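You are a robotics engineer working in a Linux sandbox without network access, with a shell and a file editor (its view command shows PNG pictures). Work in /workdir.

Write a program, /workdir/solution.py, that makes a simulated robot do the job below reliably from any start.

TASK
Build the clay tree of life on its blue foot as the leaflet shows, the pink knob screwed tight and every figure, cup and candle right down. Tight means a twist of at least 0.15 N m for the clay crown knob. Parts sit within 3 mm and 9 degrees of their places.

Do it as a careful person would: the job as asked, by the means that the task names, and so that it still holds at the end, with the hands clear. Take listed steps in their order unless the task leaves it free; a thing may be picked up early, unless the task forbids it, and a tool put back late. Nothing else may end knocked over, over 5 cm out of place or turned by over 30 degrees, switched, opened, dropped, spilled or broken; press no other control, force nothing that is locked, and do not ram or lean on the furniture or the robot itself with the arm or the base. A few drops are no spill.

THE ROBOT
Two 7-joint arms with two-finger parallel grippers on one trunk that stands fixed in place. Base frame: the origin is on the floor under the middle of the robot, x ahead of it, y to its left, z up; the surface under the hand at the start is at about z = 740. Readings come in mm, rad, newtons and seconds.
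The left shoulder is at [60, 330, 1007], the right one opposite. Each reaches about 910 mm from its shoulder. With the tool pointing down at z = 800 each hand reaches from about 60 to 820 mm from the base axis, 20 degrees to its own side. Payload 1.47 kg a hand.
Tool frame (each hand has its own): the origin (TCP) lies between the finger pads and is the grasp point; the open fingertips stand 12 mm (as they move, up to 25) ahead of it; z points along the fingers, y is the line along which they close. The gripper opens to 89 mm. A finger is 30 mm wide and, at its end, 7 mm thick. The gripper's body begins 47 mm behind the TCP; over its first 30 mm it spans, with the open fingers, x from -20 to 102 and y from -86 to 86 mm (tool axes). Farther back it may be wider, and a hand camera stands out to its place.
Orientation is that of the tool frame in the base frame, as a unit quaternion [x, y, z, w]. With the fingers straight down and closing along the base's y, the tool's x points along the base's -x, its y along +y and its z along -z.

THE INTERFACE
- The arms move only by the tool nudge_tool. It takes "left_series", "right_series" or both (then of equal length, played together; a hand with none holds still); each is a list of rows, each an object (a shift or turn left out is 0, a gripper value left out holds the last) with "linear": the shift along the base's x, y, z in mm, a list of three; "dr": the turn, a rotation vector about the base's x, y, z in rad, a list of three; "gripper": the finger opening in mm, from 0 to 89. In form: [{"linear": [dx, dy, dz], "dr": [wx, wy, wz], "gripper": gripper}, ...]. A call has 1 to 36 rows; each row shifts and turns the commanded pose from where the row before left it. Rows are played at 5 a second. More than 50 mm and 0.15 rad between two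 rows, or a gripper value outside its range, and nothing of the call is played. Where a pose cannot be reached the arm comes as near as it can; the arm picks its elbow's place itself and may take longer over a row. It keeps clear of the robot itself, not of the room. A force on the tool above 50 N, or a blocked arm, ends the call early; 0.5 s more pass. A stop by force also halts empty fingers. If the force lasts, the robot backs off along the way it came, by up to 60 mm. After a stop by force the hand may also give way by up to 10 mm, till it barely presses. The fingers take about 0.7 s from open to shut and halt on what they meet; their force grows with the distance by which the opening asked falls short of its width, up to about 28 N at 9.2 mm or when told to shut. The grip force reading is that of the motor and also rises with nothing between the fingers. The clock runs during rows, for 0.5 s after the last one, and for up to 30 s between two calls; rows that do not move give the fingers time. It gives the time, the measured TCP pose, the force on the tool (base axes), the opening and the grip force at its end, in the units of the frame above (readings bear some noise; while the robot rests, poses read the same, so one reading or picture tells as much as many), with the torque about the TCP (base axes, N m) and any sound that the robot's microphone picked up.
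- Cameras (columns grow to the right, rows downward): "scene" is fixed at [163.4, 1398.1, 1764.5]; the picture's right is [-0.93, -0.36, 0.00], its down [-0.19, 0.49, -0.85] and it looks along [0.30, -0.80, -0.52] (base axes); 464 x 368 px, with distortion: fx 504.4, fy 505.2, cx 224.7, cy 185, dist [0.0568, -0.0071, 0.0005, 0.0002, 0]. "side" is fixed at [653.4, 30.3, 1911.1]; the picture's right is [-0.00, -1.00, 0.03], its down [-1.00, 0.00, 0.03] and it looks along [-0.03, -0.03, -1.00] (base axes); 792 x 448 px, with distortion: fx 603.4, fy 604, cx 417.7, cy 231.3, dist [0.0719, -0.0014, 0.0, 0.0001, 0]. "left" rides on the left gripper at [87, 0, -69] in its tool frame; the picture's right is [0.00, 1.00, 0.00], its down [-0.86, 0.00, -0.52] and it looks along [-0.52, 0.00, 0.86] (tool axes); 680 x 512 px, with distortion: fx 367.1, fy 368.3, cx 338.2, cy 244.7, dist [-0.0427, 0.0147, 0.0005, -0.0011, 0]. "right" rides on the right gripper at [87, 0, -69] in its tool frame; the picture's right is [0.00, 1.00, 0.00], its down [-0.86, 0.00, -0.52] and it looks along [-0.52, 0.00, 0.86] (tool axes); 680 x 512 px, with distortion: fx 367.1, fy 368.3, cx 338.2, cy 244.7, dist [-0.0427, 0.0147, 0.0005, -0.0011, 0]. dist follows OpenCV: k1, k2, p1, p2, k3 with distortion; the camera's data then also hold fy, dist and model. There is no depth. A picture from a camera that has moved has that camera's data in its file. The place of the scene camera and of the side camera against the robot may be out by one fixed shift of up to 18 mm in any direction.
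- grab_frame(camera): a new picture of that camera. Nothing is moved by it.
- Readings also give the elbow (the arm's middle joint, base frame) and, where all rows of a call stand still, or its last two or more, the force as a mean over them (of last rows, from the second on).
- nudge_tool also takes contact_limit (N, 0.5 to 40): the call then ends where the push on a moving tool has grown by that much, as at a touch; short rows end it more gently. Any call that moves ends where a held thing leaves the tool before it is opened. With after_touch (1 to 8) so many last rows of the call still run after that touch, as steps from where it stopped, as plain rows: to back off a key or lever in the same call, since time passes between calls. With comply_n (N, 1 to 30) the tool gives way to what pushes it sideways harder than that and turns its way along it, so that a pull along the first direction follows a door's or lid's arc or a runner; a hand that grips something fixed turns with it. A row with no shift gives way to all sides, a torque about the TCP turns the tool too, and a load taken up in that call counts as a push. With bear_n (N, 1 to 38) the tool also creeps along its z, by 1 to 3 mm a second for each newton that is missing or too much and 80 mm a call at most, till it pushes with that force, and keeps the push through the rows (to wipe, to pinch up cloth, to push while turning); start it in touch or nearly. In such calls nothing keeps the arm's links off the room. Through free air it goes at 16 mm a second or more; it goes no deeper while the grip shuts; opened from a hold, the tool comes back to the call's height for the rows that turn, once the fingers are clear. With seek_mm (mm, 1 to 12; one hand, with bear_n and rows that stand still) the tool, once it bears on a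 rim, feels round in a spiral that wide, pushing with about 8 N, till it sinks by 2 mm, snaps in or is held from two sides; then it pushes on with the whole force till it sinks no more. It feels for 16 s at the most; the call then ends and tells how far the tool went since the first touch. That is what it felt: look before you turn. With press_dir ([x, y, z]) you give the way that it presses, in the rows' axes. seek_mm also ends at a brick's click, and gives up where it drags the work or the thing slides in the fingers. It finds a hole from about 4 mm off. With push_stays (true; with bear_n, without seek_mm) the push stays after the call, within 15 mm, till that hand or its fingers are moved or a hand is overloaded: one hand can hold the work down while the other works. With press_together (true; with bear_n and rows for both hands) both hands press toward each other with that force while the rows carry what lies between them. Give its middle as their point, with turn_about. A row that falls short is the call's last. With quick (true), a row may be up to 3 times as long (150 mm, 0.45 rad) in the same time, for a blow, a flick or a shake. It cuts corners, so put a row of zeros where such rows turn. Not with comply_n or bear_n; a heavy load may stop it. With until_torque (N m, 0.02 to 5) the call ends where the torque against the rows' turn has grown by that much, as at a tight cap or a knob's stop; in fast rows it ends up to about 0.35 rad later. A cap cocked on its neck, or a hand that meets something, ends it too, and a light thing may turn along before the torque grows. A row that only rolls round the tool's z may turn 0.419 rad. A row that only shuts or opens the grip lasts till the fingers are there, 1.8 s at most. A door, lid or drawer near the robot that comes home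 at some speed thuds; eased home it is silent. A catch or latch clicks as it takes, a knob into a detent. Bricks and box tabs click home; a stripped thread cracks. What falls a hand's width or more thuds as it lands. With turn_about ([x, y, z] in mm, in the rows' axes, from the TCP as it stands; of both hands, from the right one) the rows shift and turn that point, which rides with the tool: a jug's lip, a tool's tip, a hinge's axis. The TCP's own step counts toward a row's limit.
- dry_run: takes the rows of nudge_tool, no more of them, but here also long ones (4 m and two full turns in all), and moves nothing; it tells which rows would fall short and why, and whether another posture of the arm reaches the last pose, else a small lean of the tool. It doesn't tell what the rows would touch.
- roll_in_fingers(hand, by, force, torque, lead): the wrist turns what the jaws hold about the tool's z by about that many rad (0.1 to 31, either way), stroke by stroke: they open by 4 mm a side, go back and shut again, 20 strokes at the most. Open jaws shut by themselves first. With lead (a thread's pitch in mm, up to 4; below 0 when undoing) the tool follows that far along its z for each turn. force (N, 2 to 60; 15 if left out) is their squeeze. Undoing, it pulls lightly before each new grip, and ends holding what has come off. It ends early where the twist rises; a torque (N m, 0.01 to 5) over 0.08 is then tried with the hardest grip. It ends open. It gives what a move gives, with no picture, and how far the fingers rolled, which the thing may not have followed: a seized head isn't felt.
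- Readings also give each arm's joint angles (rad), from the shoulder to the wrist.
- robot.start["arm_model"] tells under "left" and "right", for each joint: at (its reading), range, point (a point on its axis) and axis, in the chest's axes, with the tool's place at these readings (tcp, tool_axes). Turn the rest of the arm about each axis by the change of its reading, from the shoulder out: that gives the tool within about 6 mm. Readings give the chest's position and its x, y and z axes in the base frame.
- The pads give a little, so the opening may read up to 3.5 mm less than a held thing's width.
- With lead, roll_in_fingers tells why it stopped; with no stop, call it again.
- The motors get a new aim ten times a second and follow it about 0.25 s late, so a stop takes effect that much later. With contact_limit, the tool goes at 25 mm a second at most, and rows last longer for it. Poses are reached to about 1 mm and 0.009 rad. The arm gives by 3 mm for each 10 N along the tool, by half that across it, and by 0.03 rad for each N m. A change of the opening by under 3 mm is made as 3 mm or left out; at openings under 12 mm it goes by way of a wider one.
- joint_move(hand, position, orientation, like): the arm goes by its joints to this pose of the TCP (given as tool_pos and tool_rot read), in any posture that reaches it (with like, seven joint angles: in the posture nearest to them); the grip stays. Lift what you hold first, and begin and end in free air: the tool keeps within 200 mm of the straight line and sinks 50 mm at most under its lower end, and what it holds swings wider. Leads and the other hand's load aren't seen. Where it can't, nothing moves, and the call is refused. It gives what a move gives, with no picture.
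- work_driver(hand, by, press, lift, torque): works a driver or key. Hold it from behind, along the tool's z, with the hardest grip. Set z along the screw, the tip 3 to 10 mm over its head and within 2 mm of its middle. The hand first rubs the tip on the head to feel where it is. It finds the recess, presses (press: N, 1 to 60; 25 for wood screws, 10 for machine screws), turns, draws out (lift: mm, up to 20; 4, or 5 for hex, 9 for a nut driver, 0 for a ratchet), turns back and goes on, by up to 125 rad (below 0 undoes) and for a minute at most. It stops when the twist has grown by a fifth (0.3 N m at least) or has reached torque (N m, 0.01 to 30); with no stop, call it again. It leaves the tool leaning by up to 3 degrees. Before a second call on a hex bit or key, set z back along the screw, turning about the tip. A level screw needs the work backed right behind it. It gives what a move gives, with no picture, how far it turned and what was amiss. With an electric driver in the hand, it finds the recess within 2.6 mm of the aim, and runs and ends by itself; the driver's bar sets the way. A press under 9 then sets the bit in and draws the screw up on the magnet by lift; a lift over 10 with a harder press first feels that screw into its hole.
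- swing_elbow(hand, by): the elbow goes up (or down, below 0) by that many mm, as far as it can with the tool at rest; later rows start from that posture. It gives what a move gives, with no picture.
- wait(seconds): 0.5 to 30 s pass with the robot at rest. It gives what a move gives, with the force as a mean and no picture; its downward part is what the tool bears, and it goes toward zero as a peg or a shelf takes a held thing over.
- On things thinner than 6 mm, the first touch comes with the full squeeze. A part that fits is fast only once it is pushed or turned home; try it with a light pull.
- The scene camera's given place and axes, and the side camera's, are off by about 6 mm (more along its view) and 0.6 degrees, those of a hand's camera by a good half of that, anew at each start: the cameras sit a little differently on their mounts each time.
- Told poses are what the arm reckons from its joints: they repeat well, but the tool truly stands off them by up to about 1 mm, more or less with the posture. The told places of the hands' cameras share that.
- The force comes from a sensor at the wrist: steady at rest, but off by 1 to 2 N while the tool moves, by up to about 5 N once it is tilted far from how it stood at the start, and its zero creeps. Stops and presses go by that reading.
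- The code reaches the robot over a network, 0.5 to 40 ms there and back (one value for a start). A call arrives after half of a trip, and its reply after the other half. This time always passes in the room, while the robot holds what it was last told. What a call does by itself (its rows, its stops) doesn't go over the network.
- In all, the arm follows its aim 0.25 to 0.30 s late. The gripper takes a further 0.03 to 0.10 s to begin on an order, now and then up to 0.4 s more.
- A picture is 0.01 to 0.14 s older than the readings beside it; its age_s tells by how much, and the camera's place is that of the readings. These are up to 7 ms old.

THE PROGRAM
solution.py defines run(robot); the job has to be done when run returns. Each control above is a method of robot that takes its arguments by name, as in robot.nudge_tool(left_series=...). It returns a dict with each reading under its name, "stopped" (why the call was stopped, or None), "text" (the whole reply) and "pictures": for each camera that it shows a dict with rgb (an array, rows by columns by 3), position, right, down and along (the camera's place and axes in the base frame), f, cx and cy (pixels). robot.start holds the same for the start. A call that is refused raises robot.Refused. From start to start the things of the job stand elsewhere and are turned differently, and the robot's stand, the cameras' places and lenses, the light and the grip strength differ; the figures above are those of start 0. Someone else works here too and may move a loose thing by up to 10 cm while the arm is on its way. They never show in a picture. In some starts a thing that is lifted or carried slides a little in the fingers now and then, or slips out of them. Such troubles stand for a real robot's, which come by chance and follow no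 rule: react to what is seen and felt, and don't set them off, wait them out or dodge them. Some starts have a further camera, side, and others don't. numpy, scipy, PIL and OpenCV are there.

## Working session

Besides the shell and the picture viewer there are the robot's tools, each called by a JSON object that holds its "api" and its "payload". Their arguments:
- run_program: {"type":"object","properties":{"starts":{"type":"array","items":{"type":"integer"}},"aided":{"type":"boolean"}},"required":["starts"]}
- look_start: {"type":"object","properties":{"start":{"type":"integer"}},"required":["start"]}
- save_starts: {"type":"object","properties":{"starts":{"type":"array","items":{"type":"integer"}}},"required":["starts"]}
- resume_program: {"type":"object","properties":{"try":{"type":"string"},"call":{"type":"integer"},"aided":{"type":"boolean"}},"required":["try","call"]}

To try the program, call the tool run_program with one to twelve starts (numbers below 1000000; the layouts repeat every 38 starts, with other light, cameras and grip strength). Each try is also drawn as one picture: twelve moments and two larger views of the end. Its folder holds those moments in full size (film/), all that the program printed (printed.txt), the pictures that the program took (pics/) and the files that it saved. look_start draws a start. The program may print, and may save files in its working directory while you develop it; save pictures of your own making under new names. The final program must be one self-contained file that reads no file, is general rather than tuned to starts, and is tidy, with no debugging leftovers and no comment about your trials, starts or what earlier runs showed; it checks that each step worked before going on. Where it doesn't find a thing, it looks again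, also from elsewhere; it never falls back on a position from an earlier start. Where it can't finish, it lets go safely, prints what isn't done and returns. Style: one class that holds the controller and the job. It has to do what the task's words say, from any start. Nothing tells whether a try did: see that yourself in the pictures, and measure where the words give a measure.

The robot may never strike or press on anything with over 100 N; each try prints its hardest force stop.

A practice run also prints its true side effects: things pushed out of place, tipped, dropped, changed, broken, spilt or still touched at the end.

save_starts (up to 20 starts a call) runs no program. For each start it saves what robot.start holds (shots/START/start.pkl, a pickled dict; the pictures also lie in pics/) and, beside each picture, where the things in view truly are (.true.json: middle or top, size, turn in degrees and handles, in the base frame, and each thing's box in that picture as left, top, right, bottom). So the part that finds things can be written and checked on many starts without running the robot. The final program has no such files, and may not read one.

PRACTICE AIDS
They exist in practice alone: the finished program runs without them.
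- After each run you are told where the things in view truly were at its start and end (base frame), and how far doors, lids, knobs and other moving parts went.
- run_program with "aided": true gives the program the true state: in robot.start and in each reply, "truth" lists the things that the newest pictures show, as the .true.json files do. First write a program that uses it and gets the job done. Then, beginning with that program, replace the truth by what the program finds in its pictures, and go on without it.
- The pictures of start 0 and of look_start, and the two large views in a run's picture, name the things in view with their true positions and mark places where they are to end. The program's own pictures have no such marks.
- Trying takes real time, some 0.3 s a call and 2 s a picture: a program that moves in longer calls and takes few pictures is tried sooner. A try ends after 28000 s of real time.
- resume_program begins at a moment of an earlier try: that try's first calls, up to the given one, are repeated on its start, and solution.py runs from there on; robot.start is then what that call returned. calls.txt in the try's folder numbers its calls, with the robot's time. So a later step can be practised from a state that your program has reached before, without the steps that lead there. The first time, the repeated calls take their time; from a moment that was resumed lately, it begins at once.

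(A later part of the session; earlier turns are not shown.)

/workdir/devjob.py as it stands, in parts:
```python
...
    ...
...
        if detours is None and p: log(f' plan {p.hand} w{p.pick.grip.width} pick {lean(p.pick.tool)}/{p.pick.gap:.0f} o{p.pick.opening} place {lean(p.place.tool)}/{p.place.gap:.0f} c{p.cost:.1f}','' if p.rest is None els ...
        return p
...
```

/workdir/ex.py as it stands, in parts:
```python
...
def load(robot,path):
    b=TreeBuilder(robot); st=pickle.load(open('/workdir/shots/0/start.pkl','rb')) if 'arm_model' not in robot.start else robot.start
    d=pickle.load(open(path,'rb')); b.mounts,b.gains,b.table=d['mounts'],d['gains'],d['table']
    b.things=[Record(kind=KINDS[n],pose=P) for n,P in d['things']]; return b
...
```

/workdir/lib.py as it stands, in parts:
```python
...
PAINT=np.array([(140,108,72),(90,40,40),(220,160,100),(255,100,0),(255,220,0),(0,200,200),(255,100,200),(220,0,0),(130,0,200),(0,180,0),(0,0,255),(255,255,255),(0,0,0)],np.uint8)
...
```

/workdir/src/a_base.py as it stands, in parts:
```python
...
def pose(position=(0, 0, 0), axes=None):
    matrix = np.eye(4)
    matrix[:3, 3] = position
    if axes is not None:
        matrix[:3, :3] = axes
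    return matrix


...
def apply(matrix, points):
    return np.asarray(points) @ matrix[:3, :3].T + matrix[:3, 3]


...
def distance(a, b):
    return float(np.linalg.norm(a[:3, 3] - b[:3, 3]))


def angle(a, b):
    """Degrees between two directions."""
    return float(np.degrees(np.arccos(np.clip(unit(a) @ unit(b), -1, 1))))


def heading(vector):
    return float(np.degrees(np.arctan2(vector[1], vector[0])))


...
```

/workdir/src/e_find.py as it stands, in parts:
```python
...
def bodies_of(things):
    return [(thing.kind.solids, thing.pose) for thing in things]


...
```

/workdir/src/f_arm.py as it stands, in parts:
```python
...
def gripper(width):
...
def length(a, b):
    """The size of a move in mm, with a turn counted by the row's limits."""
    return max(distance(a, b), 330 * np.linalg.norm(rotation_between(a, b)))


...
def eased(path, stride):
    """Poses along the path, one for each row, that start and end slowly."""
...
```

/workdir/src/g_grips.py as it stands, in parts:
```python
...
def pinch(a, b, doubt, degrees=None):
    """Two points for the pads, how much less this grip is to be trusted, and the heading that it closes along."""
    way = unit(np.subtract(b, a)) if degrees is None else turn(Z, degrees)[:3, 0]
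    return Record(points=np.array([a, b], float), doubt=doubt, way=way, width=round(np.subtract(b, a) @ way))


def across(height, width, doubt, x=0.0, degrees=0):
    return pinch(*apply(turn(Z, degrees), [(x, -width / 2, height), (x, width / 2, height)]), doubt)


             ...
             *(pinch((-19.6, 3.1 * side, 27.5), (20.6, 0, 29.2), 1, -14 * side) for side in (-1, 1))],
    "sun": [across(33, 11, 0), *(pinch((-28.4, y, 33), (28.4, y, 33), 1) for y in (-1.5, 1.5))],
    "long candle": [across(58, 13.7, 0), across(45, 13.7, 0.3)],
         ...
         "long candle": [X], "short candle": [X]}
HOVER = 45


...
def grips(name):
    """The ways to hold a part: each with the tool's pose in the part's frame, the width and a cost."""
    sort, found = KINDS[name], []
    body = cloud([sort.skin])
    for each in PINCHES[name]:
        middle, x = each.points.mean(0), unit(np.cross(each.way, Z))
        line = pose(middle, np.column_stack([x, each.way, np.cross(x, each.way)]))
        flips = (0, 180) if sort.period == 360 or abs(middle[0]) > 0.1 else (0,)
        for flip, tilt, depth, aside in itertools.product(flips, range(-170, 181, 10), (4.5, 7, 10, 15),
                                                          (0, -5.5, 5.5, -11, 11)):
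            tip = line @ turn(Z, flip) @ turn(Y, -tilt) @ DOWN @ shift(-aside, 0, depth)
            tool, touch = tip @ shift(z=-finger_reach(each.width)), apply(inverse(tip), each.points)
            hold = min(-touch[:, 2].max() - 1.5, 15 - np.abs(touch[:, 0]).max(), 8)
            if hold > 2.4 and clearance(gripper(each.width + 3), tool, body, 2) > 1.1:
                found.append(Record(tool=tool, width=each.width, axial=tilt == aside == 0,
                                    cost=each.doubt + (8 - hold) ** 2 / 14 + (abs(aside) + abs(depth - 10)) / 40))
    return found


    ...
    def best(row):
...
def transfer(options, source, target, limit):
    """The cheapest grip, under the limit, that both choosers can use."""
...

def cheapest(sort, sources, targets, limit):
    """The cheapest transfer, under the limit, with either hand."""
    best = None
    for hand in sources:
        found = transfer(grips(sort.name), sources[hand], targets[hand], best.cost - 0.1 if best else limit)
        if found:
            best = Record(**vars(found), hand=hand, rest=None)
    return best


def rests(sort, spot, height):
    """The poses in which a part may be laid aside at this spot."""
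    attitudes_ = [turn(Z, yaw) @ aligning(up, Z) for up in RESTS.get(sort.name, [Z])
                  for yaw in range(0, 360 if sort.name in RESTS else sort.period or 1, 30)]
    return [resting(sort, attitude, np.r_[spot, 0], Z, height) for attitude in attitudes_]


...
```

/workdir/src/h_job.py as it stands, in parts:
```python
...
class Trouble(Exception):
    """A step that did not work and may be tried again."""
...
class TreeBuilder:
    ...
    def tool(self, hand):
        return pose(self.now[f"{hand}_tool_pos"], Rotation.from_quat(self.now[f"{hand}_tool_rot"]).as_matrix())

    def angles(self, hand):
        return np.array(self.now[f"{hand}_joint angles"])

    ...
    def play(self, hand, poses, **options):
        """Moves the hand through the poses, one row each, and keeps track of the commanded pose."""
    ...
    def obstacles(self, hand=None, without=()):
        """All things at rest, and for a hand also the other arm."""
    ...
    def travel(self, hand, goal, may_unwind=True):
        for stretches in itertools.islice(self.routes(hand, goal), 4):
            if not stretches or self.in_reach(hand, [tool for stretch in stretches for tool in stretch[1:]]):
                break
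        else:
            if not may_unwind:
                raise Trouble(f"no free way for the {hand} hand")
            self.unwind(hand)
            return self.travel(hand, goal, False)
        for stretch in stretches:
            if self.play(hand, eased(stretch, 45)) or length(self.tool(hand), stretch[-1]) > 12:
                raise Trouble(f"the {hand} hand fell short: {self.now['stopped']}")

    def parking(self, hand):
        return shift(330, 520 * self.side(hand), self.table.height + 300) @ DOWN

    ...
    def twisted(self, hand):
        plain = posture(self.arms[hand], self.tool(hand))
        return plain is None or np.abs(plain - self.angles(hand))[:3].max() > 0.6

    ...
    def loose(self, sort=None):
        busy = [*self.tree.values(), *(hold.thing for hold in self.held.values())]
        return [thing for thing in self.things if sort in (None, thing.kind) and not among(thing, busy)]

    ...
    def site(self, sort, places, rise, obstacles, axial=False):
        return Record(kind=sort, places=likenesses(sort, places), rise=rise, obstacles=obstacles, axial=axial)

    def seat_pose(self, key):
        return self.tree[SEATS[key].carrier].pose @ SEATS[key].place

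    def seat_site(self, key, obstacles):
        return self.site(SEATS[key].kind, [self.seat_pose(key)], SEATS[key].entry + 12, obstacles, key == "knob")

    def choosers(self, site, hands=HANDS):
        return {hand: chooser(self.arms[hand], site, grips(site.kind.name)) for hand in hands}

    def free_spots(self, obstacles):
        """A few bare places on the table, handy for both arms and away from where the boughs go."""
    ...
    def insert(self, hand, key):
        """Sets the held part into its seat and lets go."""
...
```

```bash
    return all((cast(solids, apply(inverse(place), lens), directions @ place[:3, :3])[0] > spans - 3).all()
               for solids, place in blockers)


def difference(''')
s=s.replace('''

def inset(''','''

def backdrop(table):
    """Points on what stands along the table's far edge, and on the shelf above it."""
    far = table.corners[:, 0].max()
    section = [(far - 80, z) for z in range(0, 600, 20)] + [(x, 590) for x in np.arange(far - 170, far - 80, 20)]
    return np.array([(x, y, table.height + z) for x, z in section for y in range(-800, 801, 20)])


def inset(''')
open('/workdir/src/e_find.py','w').write(s)
E
cat > devjob.py <<'E'
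# development wrapper round TreeBuilder: logging, checkpoints, overlays
from lib import *
import lib,time,traceback
np.set_printoptions(suppress=True,precision=1,linewidth=170)
LOG=open('log.txt','w',buffering=1) if os.getcwd()!='/workdir' else sys.stdout
def log(*a): print(*a,file=LOG)
class Counter:
    def __init__(s,robot,n): s.r=robot; s.n=n; s.start=robot.start; s.Refused=robot.Refused; s.truth={}
    def __getattr__(s,name):
        f=getattr(s.r,name)
        def g(**k):
            s.n+=1; t=time.time(); out=f(**k); s.__dict__['wall']=s.__dict__.get('wall',0)+time.time()-t
            if out.get('stopped'): log(f'   [{s.n}] STOP {name}:',out['stopped'])
            if name=='dry_run' and 'short' in out['text']: log(f'   [{s.n}] dry:',out['text'][:230])
            if name in('joint_move','roll_in_fingers'): log(f'   [{s.n}] {name}',out['text'][:0])
            if 'truth' in out: s.truth=out['truth']
            return out
        return g
def lean(T): return f"{angle(T[:3,2],-Z)*np.sign(T[2,0]+1e-6):.0f}"
def pk(t): return (t.kind.name,t.pose)
class Dev(TreeBuilder):
    PICS=[]; SAMPLES=[]
    def pic(s,v,bodies,tag): s.PICS.append(lab(overlay(v,bodies,pad=30,size=250,flip=False),tag))
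    def dump(s):
        for k in range(0,len(s.PICS),24): sheet(s.PICS[k:k+24],6,f'sheet{k//24}.png')
        if s.PICS: sheet(s.PICS[-24:],6,'/workdir/tmp/a.png')
        pickle.dump(s.SAMPLES,open('samples.pkl','wb'))
    def keep(s,tag,v,bodies): s.SAMPLES.append((tag,dict(rgb=np.uint8(np.clip(v.rgb,0,255)),f=v.f,centre=v.centre,pose=v.pose,fingers=[P for _,P in v.fingers[:2]]),bodies))
    def checkpoint(s,tag):
        ix=lambda t:[i for i,x in enumerate(s.things) if x is t][0]
        d=dict(mounts=s.mounts,gains=s.gains,table=s.table,things=[pk(t) for t in s.things],tree={k:ix(t) for k,t in s.tree.items()},aims=s.aims,
               held={h:{**vars(g),'thing':ix(g.thing)} for h,g in s.held.items()},start={k:v for k,v in s.start0.items() if k!='pictures'})
        pickle.dump(d,open(f'state{s.robot.n}.pkl','wb')); log(f'== call {s.robot.n} t{s.now["t"]:.0f} cpu{time.process_time():.0f} wall{s.robot.__dict__.get("wall",0):.0f} {tag}')
    def choose(s,key):
        t,h=super().choose(key); log(' choose',h,t.pose[:3,3],'tilt',round(angle(t.pose[:3,2],Z))); return t,h
    def examine(s,hand,thing):
        P=thing.pose; vs=super().examine(hand,thing); f=fit(thing.kind,thing.pose,vs,[1e-3]*6,s.bodies([thing]),(2,))
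        log(' examine d',centre_of(thing)-apply(P,thing.kind.centre),f'rot{difference(thing.kind,P,thing.pose):.0f} e{f.edges:.2f} c{f.colour:.2f} n{len(vs)}'); return vs
    def forget(s,thing): log('  forget',thing.kind.name,thing.pose[:3,3]); super().forget(thing)
    def plan(s,thing,key,limit=12.,detours=None):
        p=super().plan(thing,key,limit,True if detours is None else detours)
        if detours is None and p: log(f' plan {p.hand} w{p.pick.grip.width} pick {lean(p.pick.tool)}/{p.pick.gap:.0f} o{p.pick.opening} place {lean(p.place.tool)}/{p.place.gap:.0f} c{p.cost:.1f}','' if p.rest is None else f'REST {p.rest[:3,3]} t{angle(p.rest[:3,2],Z):.0f}')
        return p
    def pick(s,hand,thing,use,views):
        super().pick(hand,thing,use,views); log(' picked w',s.width(hand),'F',s.force(hand))
    def measure_hold(s,hand,views):
        g=s.held[hand]; P=g.part; ok=super().measure_hold(hand,views); T=s.tool(hand); k=g.thing.kind
        f=fit(k,T@g.part,views,[1e-3]*6,reaches=(2,))
        log(f'  hold n{len(views)} d',apply(g.part,k.centre)-apply(P,k.centre),'r',np.degrees(rotation_between(P,g.part)),f'e{f.edges:.2f} c{f.colour:.2f}',ok)
        s.pic(views[-1],[(k.solids,T@g.part)],f'{k.name} {len(views)}'); s.keep('hold',views[-1],[(k.name,T@g.part)]); return ok
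    def track(s,key,views,blockers=()):
        P=s.tree[key].pose; f=super().track(key,views,blockers)
        log(f'  track {key} d',f.pose[:3,3]-P[:3,3],'r',np.degrees(rotation_between(P,f.pose)),f'e{f.edges:.2f} c{f.colour:.2f} a{f.area:.0f}'); return f
    def lower(s,hand,goal,entry,lowest):
        s.trace=[]; out=super().lower(hand,goal,entry,lowest); F0=s.trace[0][1]
        log(f'  lower left {out:.1f} off',s.tool(hand)[:2,3]-goal[:2,3],' '.join(f'{z-goal[2,3]:.0f}:{F-F0}' for z,F in s.trace[1:] if np.linalg.norm(F-F0)>.6)); s.trace=None; return out
    trace=None
    def glide(s,hand,*a,**k):
        super().glide(hand,*a,**k)
        if s.trace is not None: s.trace.append((s.tool(hand)[2,3],s.force(hand)))
    def seated(s,key,views):
        out=super().seated(key,views); t=s.tree[key]; S=s.seat_pose(key); f=fit(t.kind,t.pose,views,[1e-3]*6,s.bodies([t]),(2,))
        log(' seated d',t.pose[:3,3]-S[:3,3],f'rot{difference(t.kind,S,t.pose):.1f} e{f.edges:.2f} c{f.colour:.2f}'); s.pic(views[-1],bodies_of([t]),key); s.keep('seat',views[-1],[pk(x) for x in s.tree.values()]); return out
def begin(robot,path=None,cls=None):
    cls=cls or Dev
    if not path:
        b=cls(Counter(robot,0)); b.start0=robot.start; return b
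    d=pickle.load(open(path,'rb')); n=int(os.path.basename(path)[5:-4])
    c=Counter(robot,n); c.start={**d['start'],**robot.start,'arm_model':d['start']['arm_model']}
    b=cls(c); b.start0=d['start']; b.mounts,b.gains,b.table,b.aims=d['mounts'],d['gains'],d['table'],d['aims']
    b.things=[Record(kind=KINDS[n],pose=P) for n,P in d['things']]; b.tree={k:b.things[i] for k,i in d['tree'].items()}
    b.held={h:Record(**{**g,'thing':b.things[g['thing']]}) for h,g in d['held'].items()}
    return b
def steps(b,until=None):
    try:
        for key in SEATS:
            if key==until: b.checkpoint('STOP before '+key); break
            for k in range(3):
                if key in b.tree: break
                b.checkpoint(key); b.install(key)
    except Exception: log(traceback.format_exc()[-900:])
    b.dump()
E
cat > solution.py <<'E'
import sys; sys.path.insert(0,'/workdir')
from devjob import *
def run(robot):
    b=begin(robot); b.survey(); b.plant(); steps(b,'left bird')
E
cat > L <<'E'
#!/bin/bash
# print the log of the newest run (or run number $1), from line pattern $2
d=$(ls -d /workdir/runs/${1:-}* | tail -1); echo $d; cat $d/log.txt
E
chmod +x L; python -c "import devjob"
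```

```text
(no output)
```

{"api": "run_program", "payload": {"starts": [0]}}

```text
start 0: the program ran to its end; ended at 500 s after 316 calls; force stops 0; side effects: none; picture: runs/013_start0/film.png
truly, at the start (base frame, mm): short trunk bead middle [469.0, -371.0, 751.0], turned 129.0 degrees; wide clay bough middle [458.0, -130.0, 765.0], turned -101.0 degrees; tall trunk bead middle [450.0, -448.0, 762.0], turned -148.0 degrees; narrow clay bough middle [507.0, 252.0, 764.0], turned -96.0 degrees; clay marigold middle [770.0, 72.0, 759.0], turned 63.0 degrees; clay candle cup middle [749.0, -212.0, 754.0], turned 79.0 degrees; long candle middle [764.0, -271.0, 783.0], turned -116.0 degrees; clay marigold middle [541.0, -92.0, 759.0], turned 0.0 degrees; clay candle cup middle [675.0, -289.0, 767.0], turned -116.0 degrees; long candle middle [739.0, -321.0, 783.0], turned -116.0 degrees; clay marigold middle [463.0, 159.0, 751.0], turned -104.0 degrees; clay candle cup middle [650.0, -339.0, 767.0], turned -116.0 degrees; short candle middle [715.0, -371.0, 773.0], turned -116.0 degrees; clay marigold middle [595.0, 345.0, 759.0], turned -107.0 degrees; clay candle cup middle [625.0, -389.0, 767.0], turned -116.0 degrees; short candle middle [690.0, -421.0, 773.0], turned -116.0 degrees
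truly, at the end (base frame, mm): short trunk bead middle [650.0, -99.0, 787.0], turned -92.0 degrees; wide clay bough middle [650.0, -100.0, 823.0], turned -91.0 degrees; tall trunk bead middle [450.0, -448.0, 762.0], turned -148.0 degrees; narrow clay bough middle [507.0, 252.0, 764.0], turned -96.0 degrees; clay marigold middle [689.0, -139.0, 782.0], turned 120.0 degrees; clay candle cup middle [749.0, -212.0, 754.0], turned 79.0 degrees; long candle middle [764.0, -271.0, 783.0], turned -116.0 degrees; clay marigold middle [689.0, -61.0, 782.0], turned -90.0 degrees; clay candle cup middle [675.0, -289.0, 767.0], turned -116.0 degrees; long candle middle [739.0, -321.0, 783.0], turned -116.0 degrees; clay marigold middle [611.0, -139.0, 782.0], turned -120.0 degrees; clay candle cup middle [650.0, -339.0, 767.0], turned -116.0 degrees; short candle middle [715.0, -371.0, 773.0], turned -116.0 degrees; clay marigold middle [611.0, -61.0, 782.0], turned -120.0 degrees; clay candle cup middle [625.0, -389.0, 767.0], turned -116.0 degrees; short candle middle [690.0, -421.0, 773.0], turned -116.0 degrees
```

```bash
cd /workdir && ./L
```

```text
/workdir/runs/013_start0
   [37] joint_move 
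   [42] joint_move 
== call 42 t83 cpu33 wall61 far left marigold
 choose left [541.2 -92.1 752.9] tilt 0
 examine d [-0.1  0.   0. ] rot0 e0.92 c0.62 n2
 plan left w33 pick 20/10 o45 place 20/8 c1.1 
   [53] joint_move 
 picked w 31.6 F [-0.4 -0.4  0.5]
  hold n1 d [-0.8 -0.4 -0.8] r [-0.1  1.6 -0.1] e0.63 c0.23 True
  track foot d [0.3 0.4 0.1] r [ 0.  -0.  -0.1] e0.76 c0.64 a16258
  hold n1 d [-0.1  0.2 -0.1] r [ 0.2 -0.5 -0. ] e0.65 c0.29 True
  track foot d [ 0.1  0.2 -0. ] r [ 0.  -0.  -0.1] e0.71 c0.61 a16091
  lower left 1.3 off [ 0.4 -0.3] 1:[ 0.2 -0.1  1.2] 1:[-1.3  1.   4.4]
  track foot d [-0.5  0.2  0.1] r [-0. -0.  0.] e0.77 c0.72 a15033
 seated d [0.3 0.1 0.5] rot0.3 e0.92 c0.65
== call 82 t152 cpu49 wall116 far right marigold
 choose right [770.   71.9 752.9] tilt 0
   [87] joint_move 
 examine d [0.2 0.2 0.3] rot0 e0.98 c0.81 n2
 plan right w33 pick 40/10 o45 place 40/8 c1.5 
 picked w 31.3 F [0.8 0.5 1.8]
   [108] joint_move 
  hold n1 d [ 0.2 -0.3  0.2] r [0.6 0.  0.6] e0.76 c0.51 True
  track foot d [ 0.3 -1.  -0. ] r [0.  0.  0.1] e0.80 c0.40 a13975
  hold n1 d [0.2 0.1 0.2] r [ 0.1 -0.   0.1] e0.79 c0.48 True
  track foot d [0.  0.1 0. ] r [ 0. -0.  0.] e0.82 c0.42 a14059
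  lower left 1.1 off [-0.5  0.3] 9:[0.1 1.  0.1] 7:[ 0.   0.6 -0.1] 1:[-1.3 -0.5  3. ]
  track foot d [-0.  -0.2  0. ] r [ 0.  0. -0.] e0.83 c0.64 a12862
 seated d [ 0. -0.  1.] rot0.2 e0.99 c0.62
== call 127 t246 cpu76 wall192 near left marigold
 choose left [595.  344.5 752.9] tilt 0
 examine d [-0.   0.8  0.4] rot0 e0.96 c0.73 n2
 plan left w33 pick 10/8 o45 place 10/8 c0.3 
 picked w 31.3 F [ 0.3  0.2 -0.1]
  hold n1 d [ 0.1 -0.2  0.1] r [-0.6 -0.2 -0.2] e0.47 c-0.47 True
  track foot d [-0.2  0.4  0.1] r [ 0.  -0.  -0.1] e0.86 c0.60 a14980
  hold n1 d [-0.   0.2 -0. ] r [ 0.2 -0.1  0.1] e0.64 c0.19 True
  track foot d [0.2 0.2 0.3] r [ 0.  -0.   0.1] e0.84 c0.59 a14833
  lower left 0.6 off [ 0.4 -0.4] 1:[-1.8  1.6  5.2]
  track foot d [ 0.   0.2 -0. ] r [-0. -0.  0.] e0.85 c0.63 a14629
 seated d [ 0.3 -0.1  0.3] rot0.2 e0.90 c0.70
== call 167 t294 cpu78 wall239 near right marigold
 choose right [457.6 158.6 748.9] tilt 61
 examine d [0.6 0.1 0.3] rot3 e0.73 c0.65 n2
 plan right w35 pick 2/5 o42 place 60/9 c2.4 
   [181] joint_move 
 picked w 31.6 F [-0.1  0.2 -0.3]
  hold n1 d [-0.2 -0.3 -0.2] r [0.7 0.3 0.6] e0.74 c0.62 True
  track foot d [-0.7 -0.6 -0. ] r [0.  0.  0.1] e0.87 c0.36 a10273
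  hold n1 d [0.  0.1 0.1] r [-0.3 -1.2 -0.2] e0.72 c0.56 True
  track foot d [ 0.  0. -0.] r [ 0.  0. -0.] e0.84 c0.42 a10651
  lower left 0.8 off [0.3 0.8] 1:[-1.5 -0.9  3.6]
  track foot d [ 0.1 -0.  -0. ] r [0. 0. 0.] e0.91 c0.78 a10921
 seated d [0.4 0.5 0.3] rot0.2 e0.91 c0.47
== call 209 t355 cpu81 wall298 short bead
 choose right [ 469.2 -370.8  739.9] tilt 0
 examine d [-1.   0.7  0.4] rot0 e0.88 c0.70 n2
 plan right w41 pick -40/6 o48 place -40/6 c4.4 
 picked w 40.0 F [ 0.2 -1.7  0.3]
  hold n1 d [-0.   0.3 -0. ] r [ 0.2  2.6 -0.3] e0.45 c0.51 True
  track foot d [1.2 1.1 0. ] r [ 0.  -0.   0.7] e0.96 c0.66 a972
  hold n1 d [0.4 0.  0.3] r [-0.2 -0.4 -0.2] e0.54 c0.42 True
  track foot d [-0.  -0.4  0. ] r [-0.  -0.  -0.9] e0.91 c0.62 a1945
  lower left 0.3 off [-0.3 -0.4] 107:[-0.8 -0.4  0.9] 104:[-0.8 -0.1  0. ] 104:[-0.8 -0.6  0.5] 0:[-1.9 -0.5  4.1]
  track foot d [-0.  -0.2  0.1] r [ 0.  -0.  -0.1] e0.70 c0.71 a5807
 seated d [-0.1  0.2  0.3] rot1.4 e0.58 c0.57
== call 261 t430 cpu97 wall378 wide bough
 choose right [ 457.9 -129.7  739.9] tilt 0
   [264] joint_move 
 examine d [ 0.2 -0.6 -0.4] rot0 e0.88 c0.88 n2
 plan right w17 pick -0/5 o24 place 0/7 c1.6 
 picked w 18.0 F [ 0.   0.1 -2.8]
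  hold n1 d [ 0.  -0.2  0. ] r [-0.  -0.6  0.3] e0.71 c0.55 True
  track foot d [-1.1 -0.4 -0. ] r [ 0.  -0.  -0.2] e0.90 c0.15 a10849
  hold n1 d [-0.   0.1  0. ] r [-0.2  0.  -0.2] e0.73 c0.52 True
  track foot d [ 0.1  0.1 -0. ] r [ 0.  -0.  -0.3] e0.93 c0.15 a11045
  lower left -0.9 off [ 0.8 -0.6] 87:[ 1.4 -0.1  0.9] 84:[ 2.1 -0.3  0.4] 81:[-0.1 -1.1 -0.4] -1:[-0.3 -0.1  0.9] -1:[-1.6 -0.9  4.8]
  track foot d [0.7 0.1 0. ] r [0.  0.  0.5] e0.76 c0.50 a7918
 seated d [-0.6 -0.  -0.1] rot0.3 e0.88 c0.72
== call 316 t500 cpu101 wall447 STOP before left bird
```

```bash
cd /workdir && sed -n '126,212p' runs/013_start0/calls.txt | cut -c1-60 | tr '\n' ';' | sed 's/  */ /g' | cut -c1-3000; cat > solution.py <<'E'
import sys; sys.path.insert(0,'/workdir')
from devjob import *
def run(robot):
    b=begin(robot,'/workdir/runs/013_start0/state316.pkl'); steps(b,'knob')
E
```

```text
126 245.5 s nudge_tool;127 245.5 s grab_frame;128 245.8 s dry_run;129 250.2 s nudge_tool;130 250.3 s dry_run;131 252.9 s nudge_tool;132 254.1 s nudge_tool;133 254.1 s grab_frame;134 254.2 s dry_run;135 259.0 s nudge_tool;136 259.0 s grab_frame;137 259.5 s dry_run;138 262.7 s nudge_tool;139 263.8 s nudge_tool;140 263.9 s dry_run;141 266.8 s nudge_tool;142 266.8 s grab_frame;143 269.5 s nudge_tool;144 271.0 s nudge_tool;145 272.5 s nudge_tool;146 274.3 s nudge_tool;147 274.4 s dry_run;148 275.6 s nudge_tool;149 278.4 s nudge_tool;150 278.4 s grab_frame;151 278.6 s dry_run;152 281.2 s nudge_tool;153 282.4 s nudge_tool;154 282.4 s grab_frame;155 283.4 s nudge_tool;156 284.1 s nudge_tool;157 284.9 s nudge_tool;158 285.6 s nudge_tool;159 286.4 s nudge_tool;160 287.2 s nudge_tool;161 287.9 s nudge_tool;162 288.7 s nudge_tool;163 289.5 s nudge_tool;164 290.2 s nudge_tool;165 291.6 s nudge_tool;166 293.6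 s nudge_tool;167 293.6 s grab_frame;168 294.1 s dry_run;169 298.1 s nudge_tool;170 298.2 s dry_run;171 303.1 s nudge_tool;172 305.1 s nudge_tool;173 305.1 s grab_frame;174 305.3 s dry_run;175 312.7 s nudge_tool;176 312.7 s grab_frame;177 313.4 s dry_run;178 319.1 s nudge_tool;179 319.9 s nudge_tool;180 320.7 s nudge_tool;181 324.7 s joint_move;182 326.2 s nudge_tool;183 326.3 s dry_run;184 330.8 s nudge_tool;185 330.8 s grab_frame;186 333.5 s nudge_tool;187 335.0 s nudge_tool;188 336.5 s nudge_tool;189 338.3 s nudge_tool;190 338.4 s dry_run;191 339.6 s nudge_tool;192 342.1 s nudge_tool;193 342.2 s grab_frame;194 342.4 s dry_run;195 343.6 s nudge_tool;196 343.6 s grab_frame;197 345.0 s nudge_tool;198 345.7 s nudge_tool;199 346.5 s nudge_tool;200 347.2 s nudge_tool;201 348.0 s nudge_tool;202 348.8 s nudge_tool;203 349.5 s nudge_tool;204 350.3 s nudge_tool;205 351.1 s nudge_tool;206 351.8 s nudge_tool;207 353.2 s nudge_tool;208 355.2 s nudge_tool;209 355.2 s grab_frame;210 362.3 s dry_run;211 363.0 s nudge_tool;212 365.3 s nudge_tool;
```

{"api": "resume_program", "payload": {"try": "runs/013_start0", "call": 316}}

```text
start 0: the program ran to its end; ended at 594 s after 63 calls; force stops 0; side effects: none; picture: runs/014_start0/film.png
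truly, at the start (base frame, mm): short trunk bead middle [469.0, -371.0, 751.0], turned 129.0 degrees; wide clay bough middle [458.0, -130.0, 765.0], turned -101.0 degrees; tall trunk bead middle [450.0, -448.0, 762.0], turned -148.0 degrees; narrow clay bough middle [507.0, 252.0, 764.0], turned -96.0 degrees; clay marigold middle [770.0, 72.0, 759.0], turned 63.0 degrees; clay candle cup middle [749.0, -212.0, 754.0], turned 79.0 degrees; long candle middle [764.0, -271.0, 783.0], turned -116.0 degrees; clay marigold middle [541.0, -92.0, 759.0], turned 0.0 degrees; clay candle cup middle [675.0, -289.0, 767.0], turned -116.0 degrees; long candle middle [739.0, -321.0, 783.0], turned -116.0 degrees; clay marigold middle [463.0, 159.0, 751.0], turned -104.0 degrees; clay candle cup middle [650.0, -339.0, 767.0], turned -116.0 degrees; short candle middle [715.0, -371.0, 773.0], turned -116.0 degrees; clay marigold middle [595.0, 345.0, 759.0], turned -107.0 degrees; clay candle cup middle [625.0, -389.0, 767.0], turned -116.0 degrees; short candle middle [690.0, -421.0, 773.0], turned -116.0 degrees
truly, at the end (base frame, mm): short trunk bead middle [650.0, -99.0, 787.0], turned -92.0 degrees; wide clay bough middle [650.0, -100.0, 823.0], turned -90.0 degrees; tall trunk bead middle [450.0, -448.0, 762.0], turned -148.0 degrees; narrow clay bough middle [507.0, 252.0, 764.0], turned -96.0 degrees; clay marigold middle [689.0, -139.0, 782.0], turned 120.0 degrees; clay candle cup middle [749.0, -212.0, 754.0], turned 79.0 degrees; long candle middle [764.0, -271.0, 783.0], turned -116.0 degrees; clay marigold middle [689.0, -61.0, 782.0], turned -90.0 degrees; clay candle cup middle [675.0, -289.0, 767.0], turned -116.0 degrees; long candle middle [739.0,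 -321.0, 783.0], turned -116.0 degrees; clay marigold middle [611.0, -139.0, 782.0], turned -120.0 degrees; clay candle cup middle [650.0, -339.0, 767.0], turned -116.0 degrees; short candle middle [715.0, -371.0, 773.0], turned -116.0 degrees; clay marigold middle [611.0, -61.0, 782.0], turned -120.0 degrees; clay candle cup middle [625.0, -389.0, 767.0], turned -116.0 degrees; short candle middle [690.0, -421.0, 773.0], turned -116.0 degrees
```

```bash
cd /workdir && ./L
```

```text
/workdir/runs/014_start0
== call 316 t500 cpu1 wall0 left bird
 choose left [449.2  79.9 747.7] tilt 81
 examine d [ 0.2  0.1 -0. ] rot1 e0.78 c0.66 n2
 plan left w40 pick -1/4 o52 place 80/9 c5.5 
   [331] joint_move 
 picked w 35.5 F [ 0.4 -0.1  0.4]
  hold n1 d [-0.2 -2.3 -0.3] r [-1.7  1.2 -3.1] e0.61 c0.53 True
  track foot d [-0.3 -0.1 -0. ] r [0.  0.  0.2] e0.98 c0.84 a216
  track wide bough d [-0.   0.5 -0. ] r [ 0.1 -0.2  0.2] e0.95 c0.92 a1510
  hold n1 d [-0.   0.2 -0. ] r [ 0.4 -0.3  0.2] e0.50 c0.39 True
  hold n2 d [-0.3 -0.3  0.4] r [ 0.2 -0.1  0.8] e0.55 c0.37 True
  track foot d [0.6 0.6 0. ] r [ 0.  -0.   0.3] e0.58 c0.58 a3285
  track wide bough d [0.4 0.4 0.1] r [-0.   0.1 -0.3] e0.84 c0.82 a2699
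  lower left -1.9 off [ 0.6 -0.5] -2:[ 0.2 -0.7  2. ] -2:[-0.2 -0.1  4.5]
  track foot d [-0.8 -1.  -0. ] r [0. 0. 0.] e0.88 c0.50 a865
  track wide bough d [-0.4 -0.5 -0. ] r [ 0.2 -0.2  0.7] e0.96 c0.95 a1510
 seated d [0.1 0.6 0.4] rot0.3 e0.70 c0.53
== call 366 t570 cpu5 wall62 right bird
 choose left [669.9 322.3 747.8] tilt 81
   [372] joint_move 
 examine d [0.3 1.1 0.5] rot1 e0.73 c0.56 n2
Traceback (most recent call last):
  File "/workdir/devjob.py", line 80, in steps
    b.checkpoint(key); b.install(key)
                       ~~~~~~~~~^^^^^
  File "/workdir/src/h_job.py", line 531, in install
    raise Trouble(f"the {thing.kind.name} can't be gripped where it lies")
lib.Trouble: the bird can't be gripped where it lies
```

View /workdir/tmp/a.png

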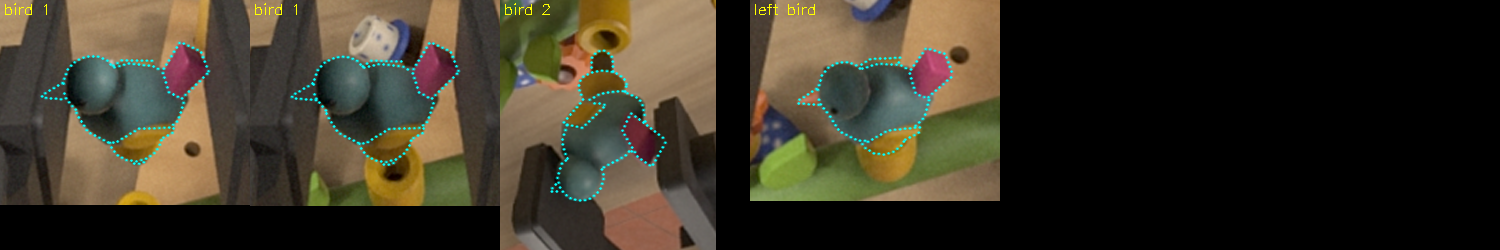

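```bash
cd /workdir && cat >> devjob.py <<'E'
def offline(path,cls=None):
    d=pickle.load(open(path,'rb')); return begin(Record(start=d['start'],Refused=KeyError),path,cls)
def topview(b,centre,half=150,extra=(),out='/workdir/tmp/a.png',k=2.5):
    im=np.full((int(2*half*k),)*2+(3,),200,np.uint8); pieces=[(apply(P,p.points),PAINT[p.colour]) for S,P in [*bodies_of(b.things),*extra] for p in S]
    for pts,c in sorted(pieces,key=lambda a:a[0][:,2].max()):
        h=cv2.convexHull(np.int32((half-(pts[:,1::-1]-np.array(centre[1::-1])))*k)); cv2.fillConvexPoly(im,h,c.tolist()); cv2.polylines(im,[h],True,(60,60,60))
    if out: cv2.imwrite(out,im[...,::-1])
    return im
E
cat > t14.py <<'E'
from devjob import *
b=offline('runs/014_start0/state366.pkl')
t=b.loose(KINDS['bird'])[0]; print(t.pose)
ob=b.obstacles(without=[t]); sort=t.kind
src=b.choosers(b.site(sort,[t.pose],30,ob)); tg=b.choosers(b.seat_site('right bird',ob))
G=grips('bird'); print(len(G))
for h in HANDS:
  for nm,c in (('src',src),('tg',tg)):
    ok=[c[h].best(r) for r in range(len(G)) if np.isfinite(c[h].bounds[r])]; n=len(ok); ok=sorted(filter(None,ok),key=lambda u:u.cost+u.grip.cost)
    print(h,nm,n,len(ok),[(u.grip.width,lean(u.tool),round(u.gap),round(u.cost+u.grip.cost,1)) for u in ok[:5]])
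print(b.free_spots(ob))
t0=time.time(); print(b.plan(t,'right bird') is not None,time.time()-t0)
topview(b,(620,200),220,k=1.5)
E
OMP_NUM_THREADS=1 python t14.py
```

```text
[[ -1.    0.2   0.1 669.9]
 [  0.1  -0.2   1.  322.3]
 [  0.2   1.    0.2 747.8]
 [  0.    0.    0.    1. ]]
2832
left src 42 40 [(40, '-2', 3, np.float64(3.0)), (40, '2', 3, np.float64(3.0)), (40, '-2', 3, np.float64(3.1)), (40, '2', 3, np.float64(3.1)), (40, '-2', 3, np.float64(3.2))]
left tg 732 620 [(21, '10', 8, np.float64(0.9)), (21, '-10', 8, np.float64(0.9)), (21, '10', 5, np.float64(0.9)), (21, '-10', 5, np.float64(0.9)), (21, '10', 6, np.float64(1.0))]
right src 0 0 []
right tg 748 470 [(21, '10', 6, np.float64(0.8)), (21, '-10', 6, np.float64(0.8)), (21, '-10', 8, np.float64(0.8)), (21, '10', 8, np.float64(0.8)), (21, '10', 6, np.float64(0.9))]
[array([466., -50.]), array([ 466., -162.]), array([466.,  62.])]
False 4.928236722946167
```

View /workdir/tmp/a.png

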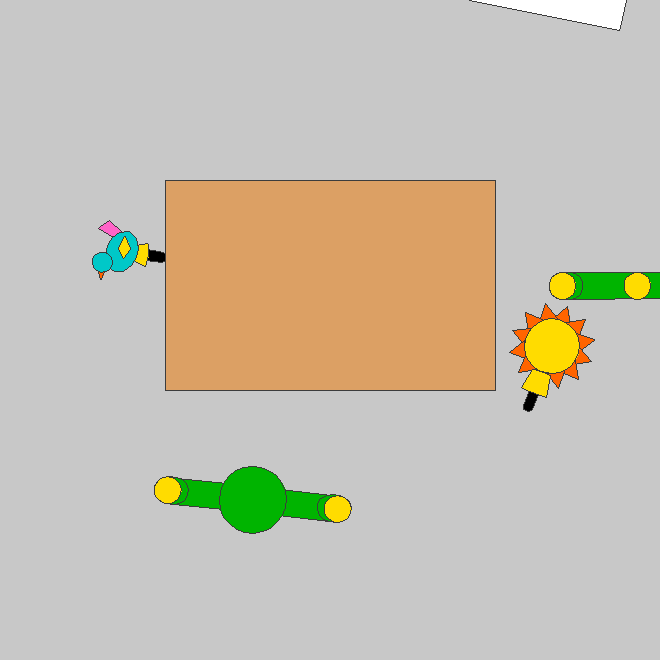

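```bash
cd /workdir && cat > t14.py <<'E'
from devjob import *
b=offline('runs/014_start0/state366.pkl')
t=b.loose(KINDS['bird'])[0]; G=grips('bird'); d={}
for g in G:
    T=t.pose@g.tool; lo=apply(T,gripper(g.width).outermost)[:,2].min()-b.table.height
    if g.width>30 and angle(T[:3,2],-Z)<60: d.setdefault((round(int(lean(T)),-1),round(T[2,1],2)),[]).append((round(float(lo),1),round(float(g.cost),1)))
for k in sorted(d): print(k,sorted(d[k])[-3:])
E
OMP_NUM_THREADS=1 python t14.py | cut -c1-110 | head -40
```

```text
(-60, np.float64(-0.45)) [(-17.3, 1.9), (-15.2, 1.4), (-13.5, 2.1)]
(-60, np.float64(-0.02)) [(-28.6, 1.4), (-26.0, 1.3), (-24.5, 2.4)]
(-60, np.float64(0.45)) [(-14.1, 1.6), (-13.2, 3.6), (-10.3, 3.4)]
(-50, np.float64(-0.45)) [(-13.7, 2.2), (-12.6, 1.3), (-10.6, 2.4)]
(-50, np.float64(-0.02)) [(-7.3, 2.5), (-5.2, 1.3), (-3.2, 2.7)]
(-50, np.float64(0.02)) [(-13.1, 2.8), (-10.7, 1.4), (-8.8, 2.9)]
(-50, np.float64(0.45)) [(-12.9, 3.1), (-12.6, 1.7), (-9.5, 3.0)]
(-40, np.float64(-0.45)) [(-12.5, 2.5), (-12.4, 1.3), (-10.1, 2.7)]
(-40, np.float64(-0.02)) [(-0.6, 2.8), (0.5, 1.4), (2.9, 3.0)]
(-40, np.float64(0.02)) [(-0.9, 3.1), (0.5, 1.5), (2.8, 3.2)]
(-40, np.float64(0.45)) [(-13.8, 2.8), (-12.4, 1.8), (-9.9, 2.6)]
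(-30, np.float64(-0.45)) [(-9.3, 3.0), (-9.3, 3.1), (-8.4, 3.3)]
(-30, np.float64(-0.02)) [(0.9, 1.5), (0.9, 3.1), (3.5, 3.3)]
(-30, np.float64(0.02)) [(-0.7, 3.6), (0.7, 1.6), (3.6, 3.4)]
(-30, np.float64(0.45)) [(-11.0, 1.7), (-10.2, 3.0), (-10.1, 2.6)]
(-20, np.float64(-0.02)) [(-0.2, 1.5), (1.6, 1.6), (3.3, 3.4)]
(-20, np.float64(0.02)) [(-0.7, 1.6), (1.3, 1.7), (3.3, 3.0)]
(-10, np.float64(-0.02)) [(1.6, 1.6), (2.4, 1.7), (3.2, 3.0)]
(-10, np.float64(0.02)) [(1.1, 1.6), (2.2, 1.8), (3.3, 2.6)]
(0, np.float64(-0.02)) [(3.0, 1.6), (3.1, 1.8), (3.3, 2.6)]
(0, np.float64(0.02)) [(3.0, 1.6), (3.1, 1.8), (3.3, 2.6)]
(10, np.float64(-0.02)) [(1.1, 1.6), (2.2, 1.8), (3.3, 2.6)]
(10, np.float64(0.02)) [(1.6, 1.6), (2.4, 1.7), (3.2, 3.0)]
(20, np.float64(-0.02)) [(-0.7, 1.6), (1.3, 1.7), (3.3, 3.0)]
(20, np.float64(0.02)) [(-0.2, 1.5), (1.6, 1.6), (3.3, 3.4)]
(30, np.float64(-0.45)) [(-11.0, 1.7), (-10.2, 3.0), (-10.1, 2.6)]
(30, np.float64(-0.02)) [(-0.7, 3.6), (0.7, 1.6), (3.6, 3.4)]
(30, np.float64(0.02)) [(0.9, 1.5), (0.9, 3.1), (3.5, 3.3)]
(30, np.float64(0.45)) [(-9.3, 3.0), (-9.3, 3.1), (-8.4, 3.3)]
(40, np.float64(-0.45)) [(-13.8, 2.8), (-12.4, 1.8), (-9.9, 2.6)]
(40, np.float64(-0.02)) [(-0.9, 3.1), (0.5, 1.5), (2.8, 3.2)]
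(40, np.float64(0.02)) [(-0.6, 2.8), (0.5, 1.4), (2.9, 3.0)]
(40, np.float64(0.45)) [(-12.5, 2.5), (-12.4, 1.3), (-10.1, 2.7)]
(50, np.float64(-0.45)) [(-12.9, 3.1), (-12.6, 1.7), (-9.5, 3.0)]
(50, np.float64(-0.02)) [(-2.0, 2.8), (0.5, 1.4), (2.3, 2.9)]
(50, np.float64(0.02)) [(-1.7, 2.5), (0.5, 1.3), (2.5, 2.7)]
(50, np.float64(0.45)) [(-13.7, 2.2), (-12.6, 1.3), (-10.6, 2.4)]
(60, np.float64(-0.45)) [(-12.7, 1.6), (-11.8, 3.6), (-8.9, 3.4)]
(60, np.float64(0.02)) [(-2.0, 1.4), (0.6, 1.3), (2.1, 2.4)]
(60, np.float64(0.45)) [(-14.7, 1.9), (-12.7, 1.4), (-11.0, 2.1)]
```

```bash
cd /workdir && python - <<'E'
s=open('src/g_grips.py').read()
s=s.replace('''HOVER = 45
''','''# Where on the pad the part is touched: how far from the fingertip, and how far from the pad's middle line.
OVERLAPS = [(4.5, 0), (7, 0), (10, 0), (15, 0), (15, -8), (15, 8),
            *((margin + 1.5, side * (15 - margin)) for margin in range(3, 12) for side in (-1, 1))]
HOVER = 45
''')
s=s.replace('''        for flip, tilt, depth, aside in itertools.product(flips, range(-170, 181, 10), (4.5, 7, 10, 15),
                                                          (0, -5.5, 5.5, -11, 11)):''','''        for flip, tilt, (depth, aside) in itertools.product(flips, range(-150, 151, 10), OVERLAPS):''')
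s=s.replace("np.r_[spot, 0], Z, height) for","np.r_[spot, 0], Z, height + 2 * (sort.name == \"bird\")) for")
s=s.replace('''across(33, 11, 0), *(pinch((-28.4, y, 33), (28.4, y, 33), 1) for y in (-1.5, 1.5))]''','''across(33, 11, 0), *(pinch((-28.4, y, 33), (28.4, y, 33), 0.5) for y in (-2.5, 2.5))]''')
s=s.replace('''def cheapest(sort, sources, targets, limit):
    """The cheapest transfer, under the limit, with either hand."""
    best = None
    for hand in sources:
        found = transfer(grips(sort.name), sources[hand], targets[hand], best.cost - 0.1 if best else limit)''','''def cheapest(sort, sources, targets, limit):
    """The cheapest transfer under the limit; a later hand has to be clearly better than the first."""
    best = None
    for hand in sources:
        found = transfer(grips(sort.name), sources[hand], targets[hand], best.cost - 0.8 if best else limit)''')
open('src/g_grips.py','w').write(s)
s=open('src/h_job.py').read()
s=s.replace('''    def choosers(self, site, hands=HANDS):
        return''','''    def choosers(self, site):
        hands = sorted(HANDS, key=lambda hand: -distance(self.tool(hand), self.parking(hand)))
        return''')
s=s.replace('''        for stretch in stretches:
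            if self.play(hand, eased(stretch, 45)) or length(self.tool(hand), stretch[-1]) > 12:
                raise Trouble(f"the {hand} hand fell short: {self.now['stopped']}")
''','''        tools = [tool for stretch in stretches for tool in eased(stretch, 47)]
        if tools and (self.play(hand, tools) or length(self.tool(hand), goal) > 12):
            raise Trouble(f"the {hand} hand fell short: {self.now['stopped']}")
''')
s=s.replace("plain - self.angles(hand))[:3].max() > 0.6","plain - self.angles(hand))[:3].max() > 0.8")
open('src/h_job.py','w').write(s)
E
cat > t14.py <<'E'
from devjob import *
b=offline('runs/014_start0/state366.pkl')
t=b.loose(KINDS['bird'])[0]; t0=time.time(); b.plan(t,'right bird'); print(time.time()-t0)
t=b.loose(KINDS['sun'])[0]; t0=time.time(); b.plan(t,'sun'); print(time.time()-t0)
E
OMP_NUM_THREADS=1 python t14.py; sed -i "s#013_start0/state316#014_start0/state366#" solution.py; grep -n "^3[67][0-9] " runs/014_start0/calls.txt | head -3; head -3 runs/014_start0/calls.txt
```

```text
6.545365333557129
2.362234354019165
360:360 564.0 s nudge_tool
361:361 564.8 s nudge_tool
362:362 565.5 s nudge_tool
1 2.0 s nudge_tool
2 4.9 s nudge_tool
3 4.9 s grab_frame
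```

```bash
cd /workdir && cat > t14.py <<'E'
from devjob import *
b=offline('runs/014_start0/state366.pkl')
t=b.loose(KINDS['bird'])[0]
ob=b.obstacles(without=[t]); sort=t.kind
tg=b.choosers(b.seat_site('right bird',ob))
G=grips('bird'); print(len(G))
for h in HANDS:
    d={}
    for r in np.argsort(tg[h].bounds):
        g=G[r]
        if g.width>30 and np.isfinite(tg[h].bounds[r]):
            k=lean(b.seat_pose('right bird')@g.tool)
            if k not in d and tg[h].best(r): d[k]=round(float(tg[h].best(r).cost),1)
    print(h,d)
R=rests(sort,(466,-50),b.table.height); print(R[0], len(R))
mid=b.choosers(b.site(sort,[R[0]],30,ob)); print([np.isfinite(mid[h].bounds).sum() for h in HANDS])
E
OMP_NUM_THREADS=1 python t14.py
```

```text
3588
left {'10': 0.1, '20': 0.3, '-20': 0.3, '-10': 0.3, '30': 0.6, '-30': 0.8, '40': 0.6, '-40': 2.4, '0': 1.0, '-0': 1.0, '50': 1.0, '-50': 2.9, '60': 1.5, '-60': 2.4, '70': 2.0, '-70': 2.7, '80': 4.6, '-80': 4.6}
right {'10': 0.0, '20': 0.2, '-20': 0.4, '-10': 0.4, '30': 1.2, '-30': 0.6, '0': 0.7, '-0': 0.9, '40': 0.8, '-40': 0.7, '50': 1.4, '-50': 1.4, '60': 3.4, '-60': 1.4, '70': 2.5, '-70': 4.1, '80': 2.6, '-80': 3.5}
[[  1.   -0.2  -0.2 468.3]
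 [ -0.2   0.2  -1.  -31.4]
 [  0.2   1.    0.2 751. ]
 [  0.    0.    0.    1. ]] 24
[np.int64(236), np.int64(240)]
```

```bash
cd /workdir && cat >> t14.py <<'E'
src=b.choosers(b.site(sort,[t.pose],30,ob))
for r in R[:12]:
    mid=b.choosers(b.site(sort,[r],30,ob)); s2=cheapest(sort,mid,tg,24); s1=cheapest(sort,src,mid,24)
    print(round(heading(r[:3,2])),s1 and round(s1.cost,1),s2 and round(s2.cost,1),end=' | ')
print(b.plan(t,'right bird') is None, os.getcwd())
E
OMP_NUM_THREADS=1 python t14.py | tail -1
```

```text
-103 3.3 None | -73 3.3 None | -43 3.3 None | -13 3.3 None | 17 3.3 None | 47 3.3 None | 77 3.3 None | 107 3.3 None | 137 3.3 None | 167 3.3 None | -163 3.3 None | -133 3.3 None | True /workdir
```

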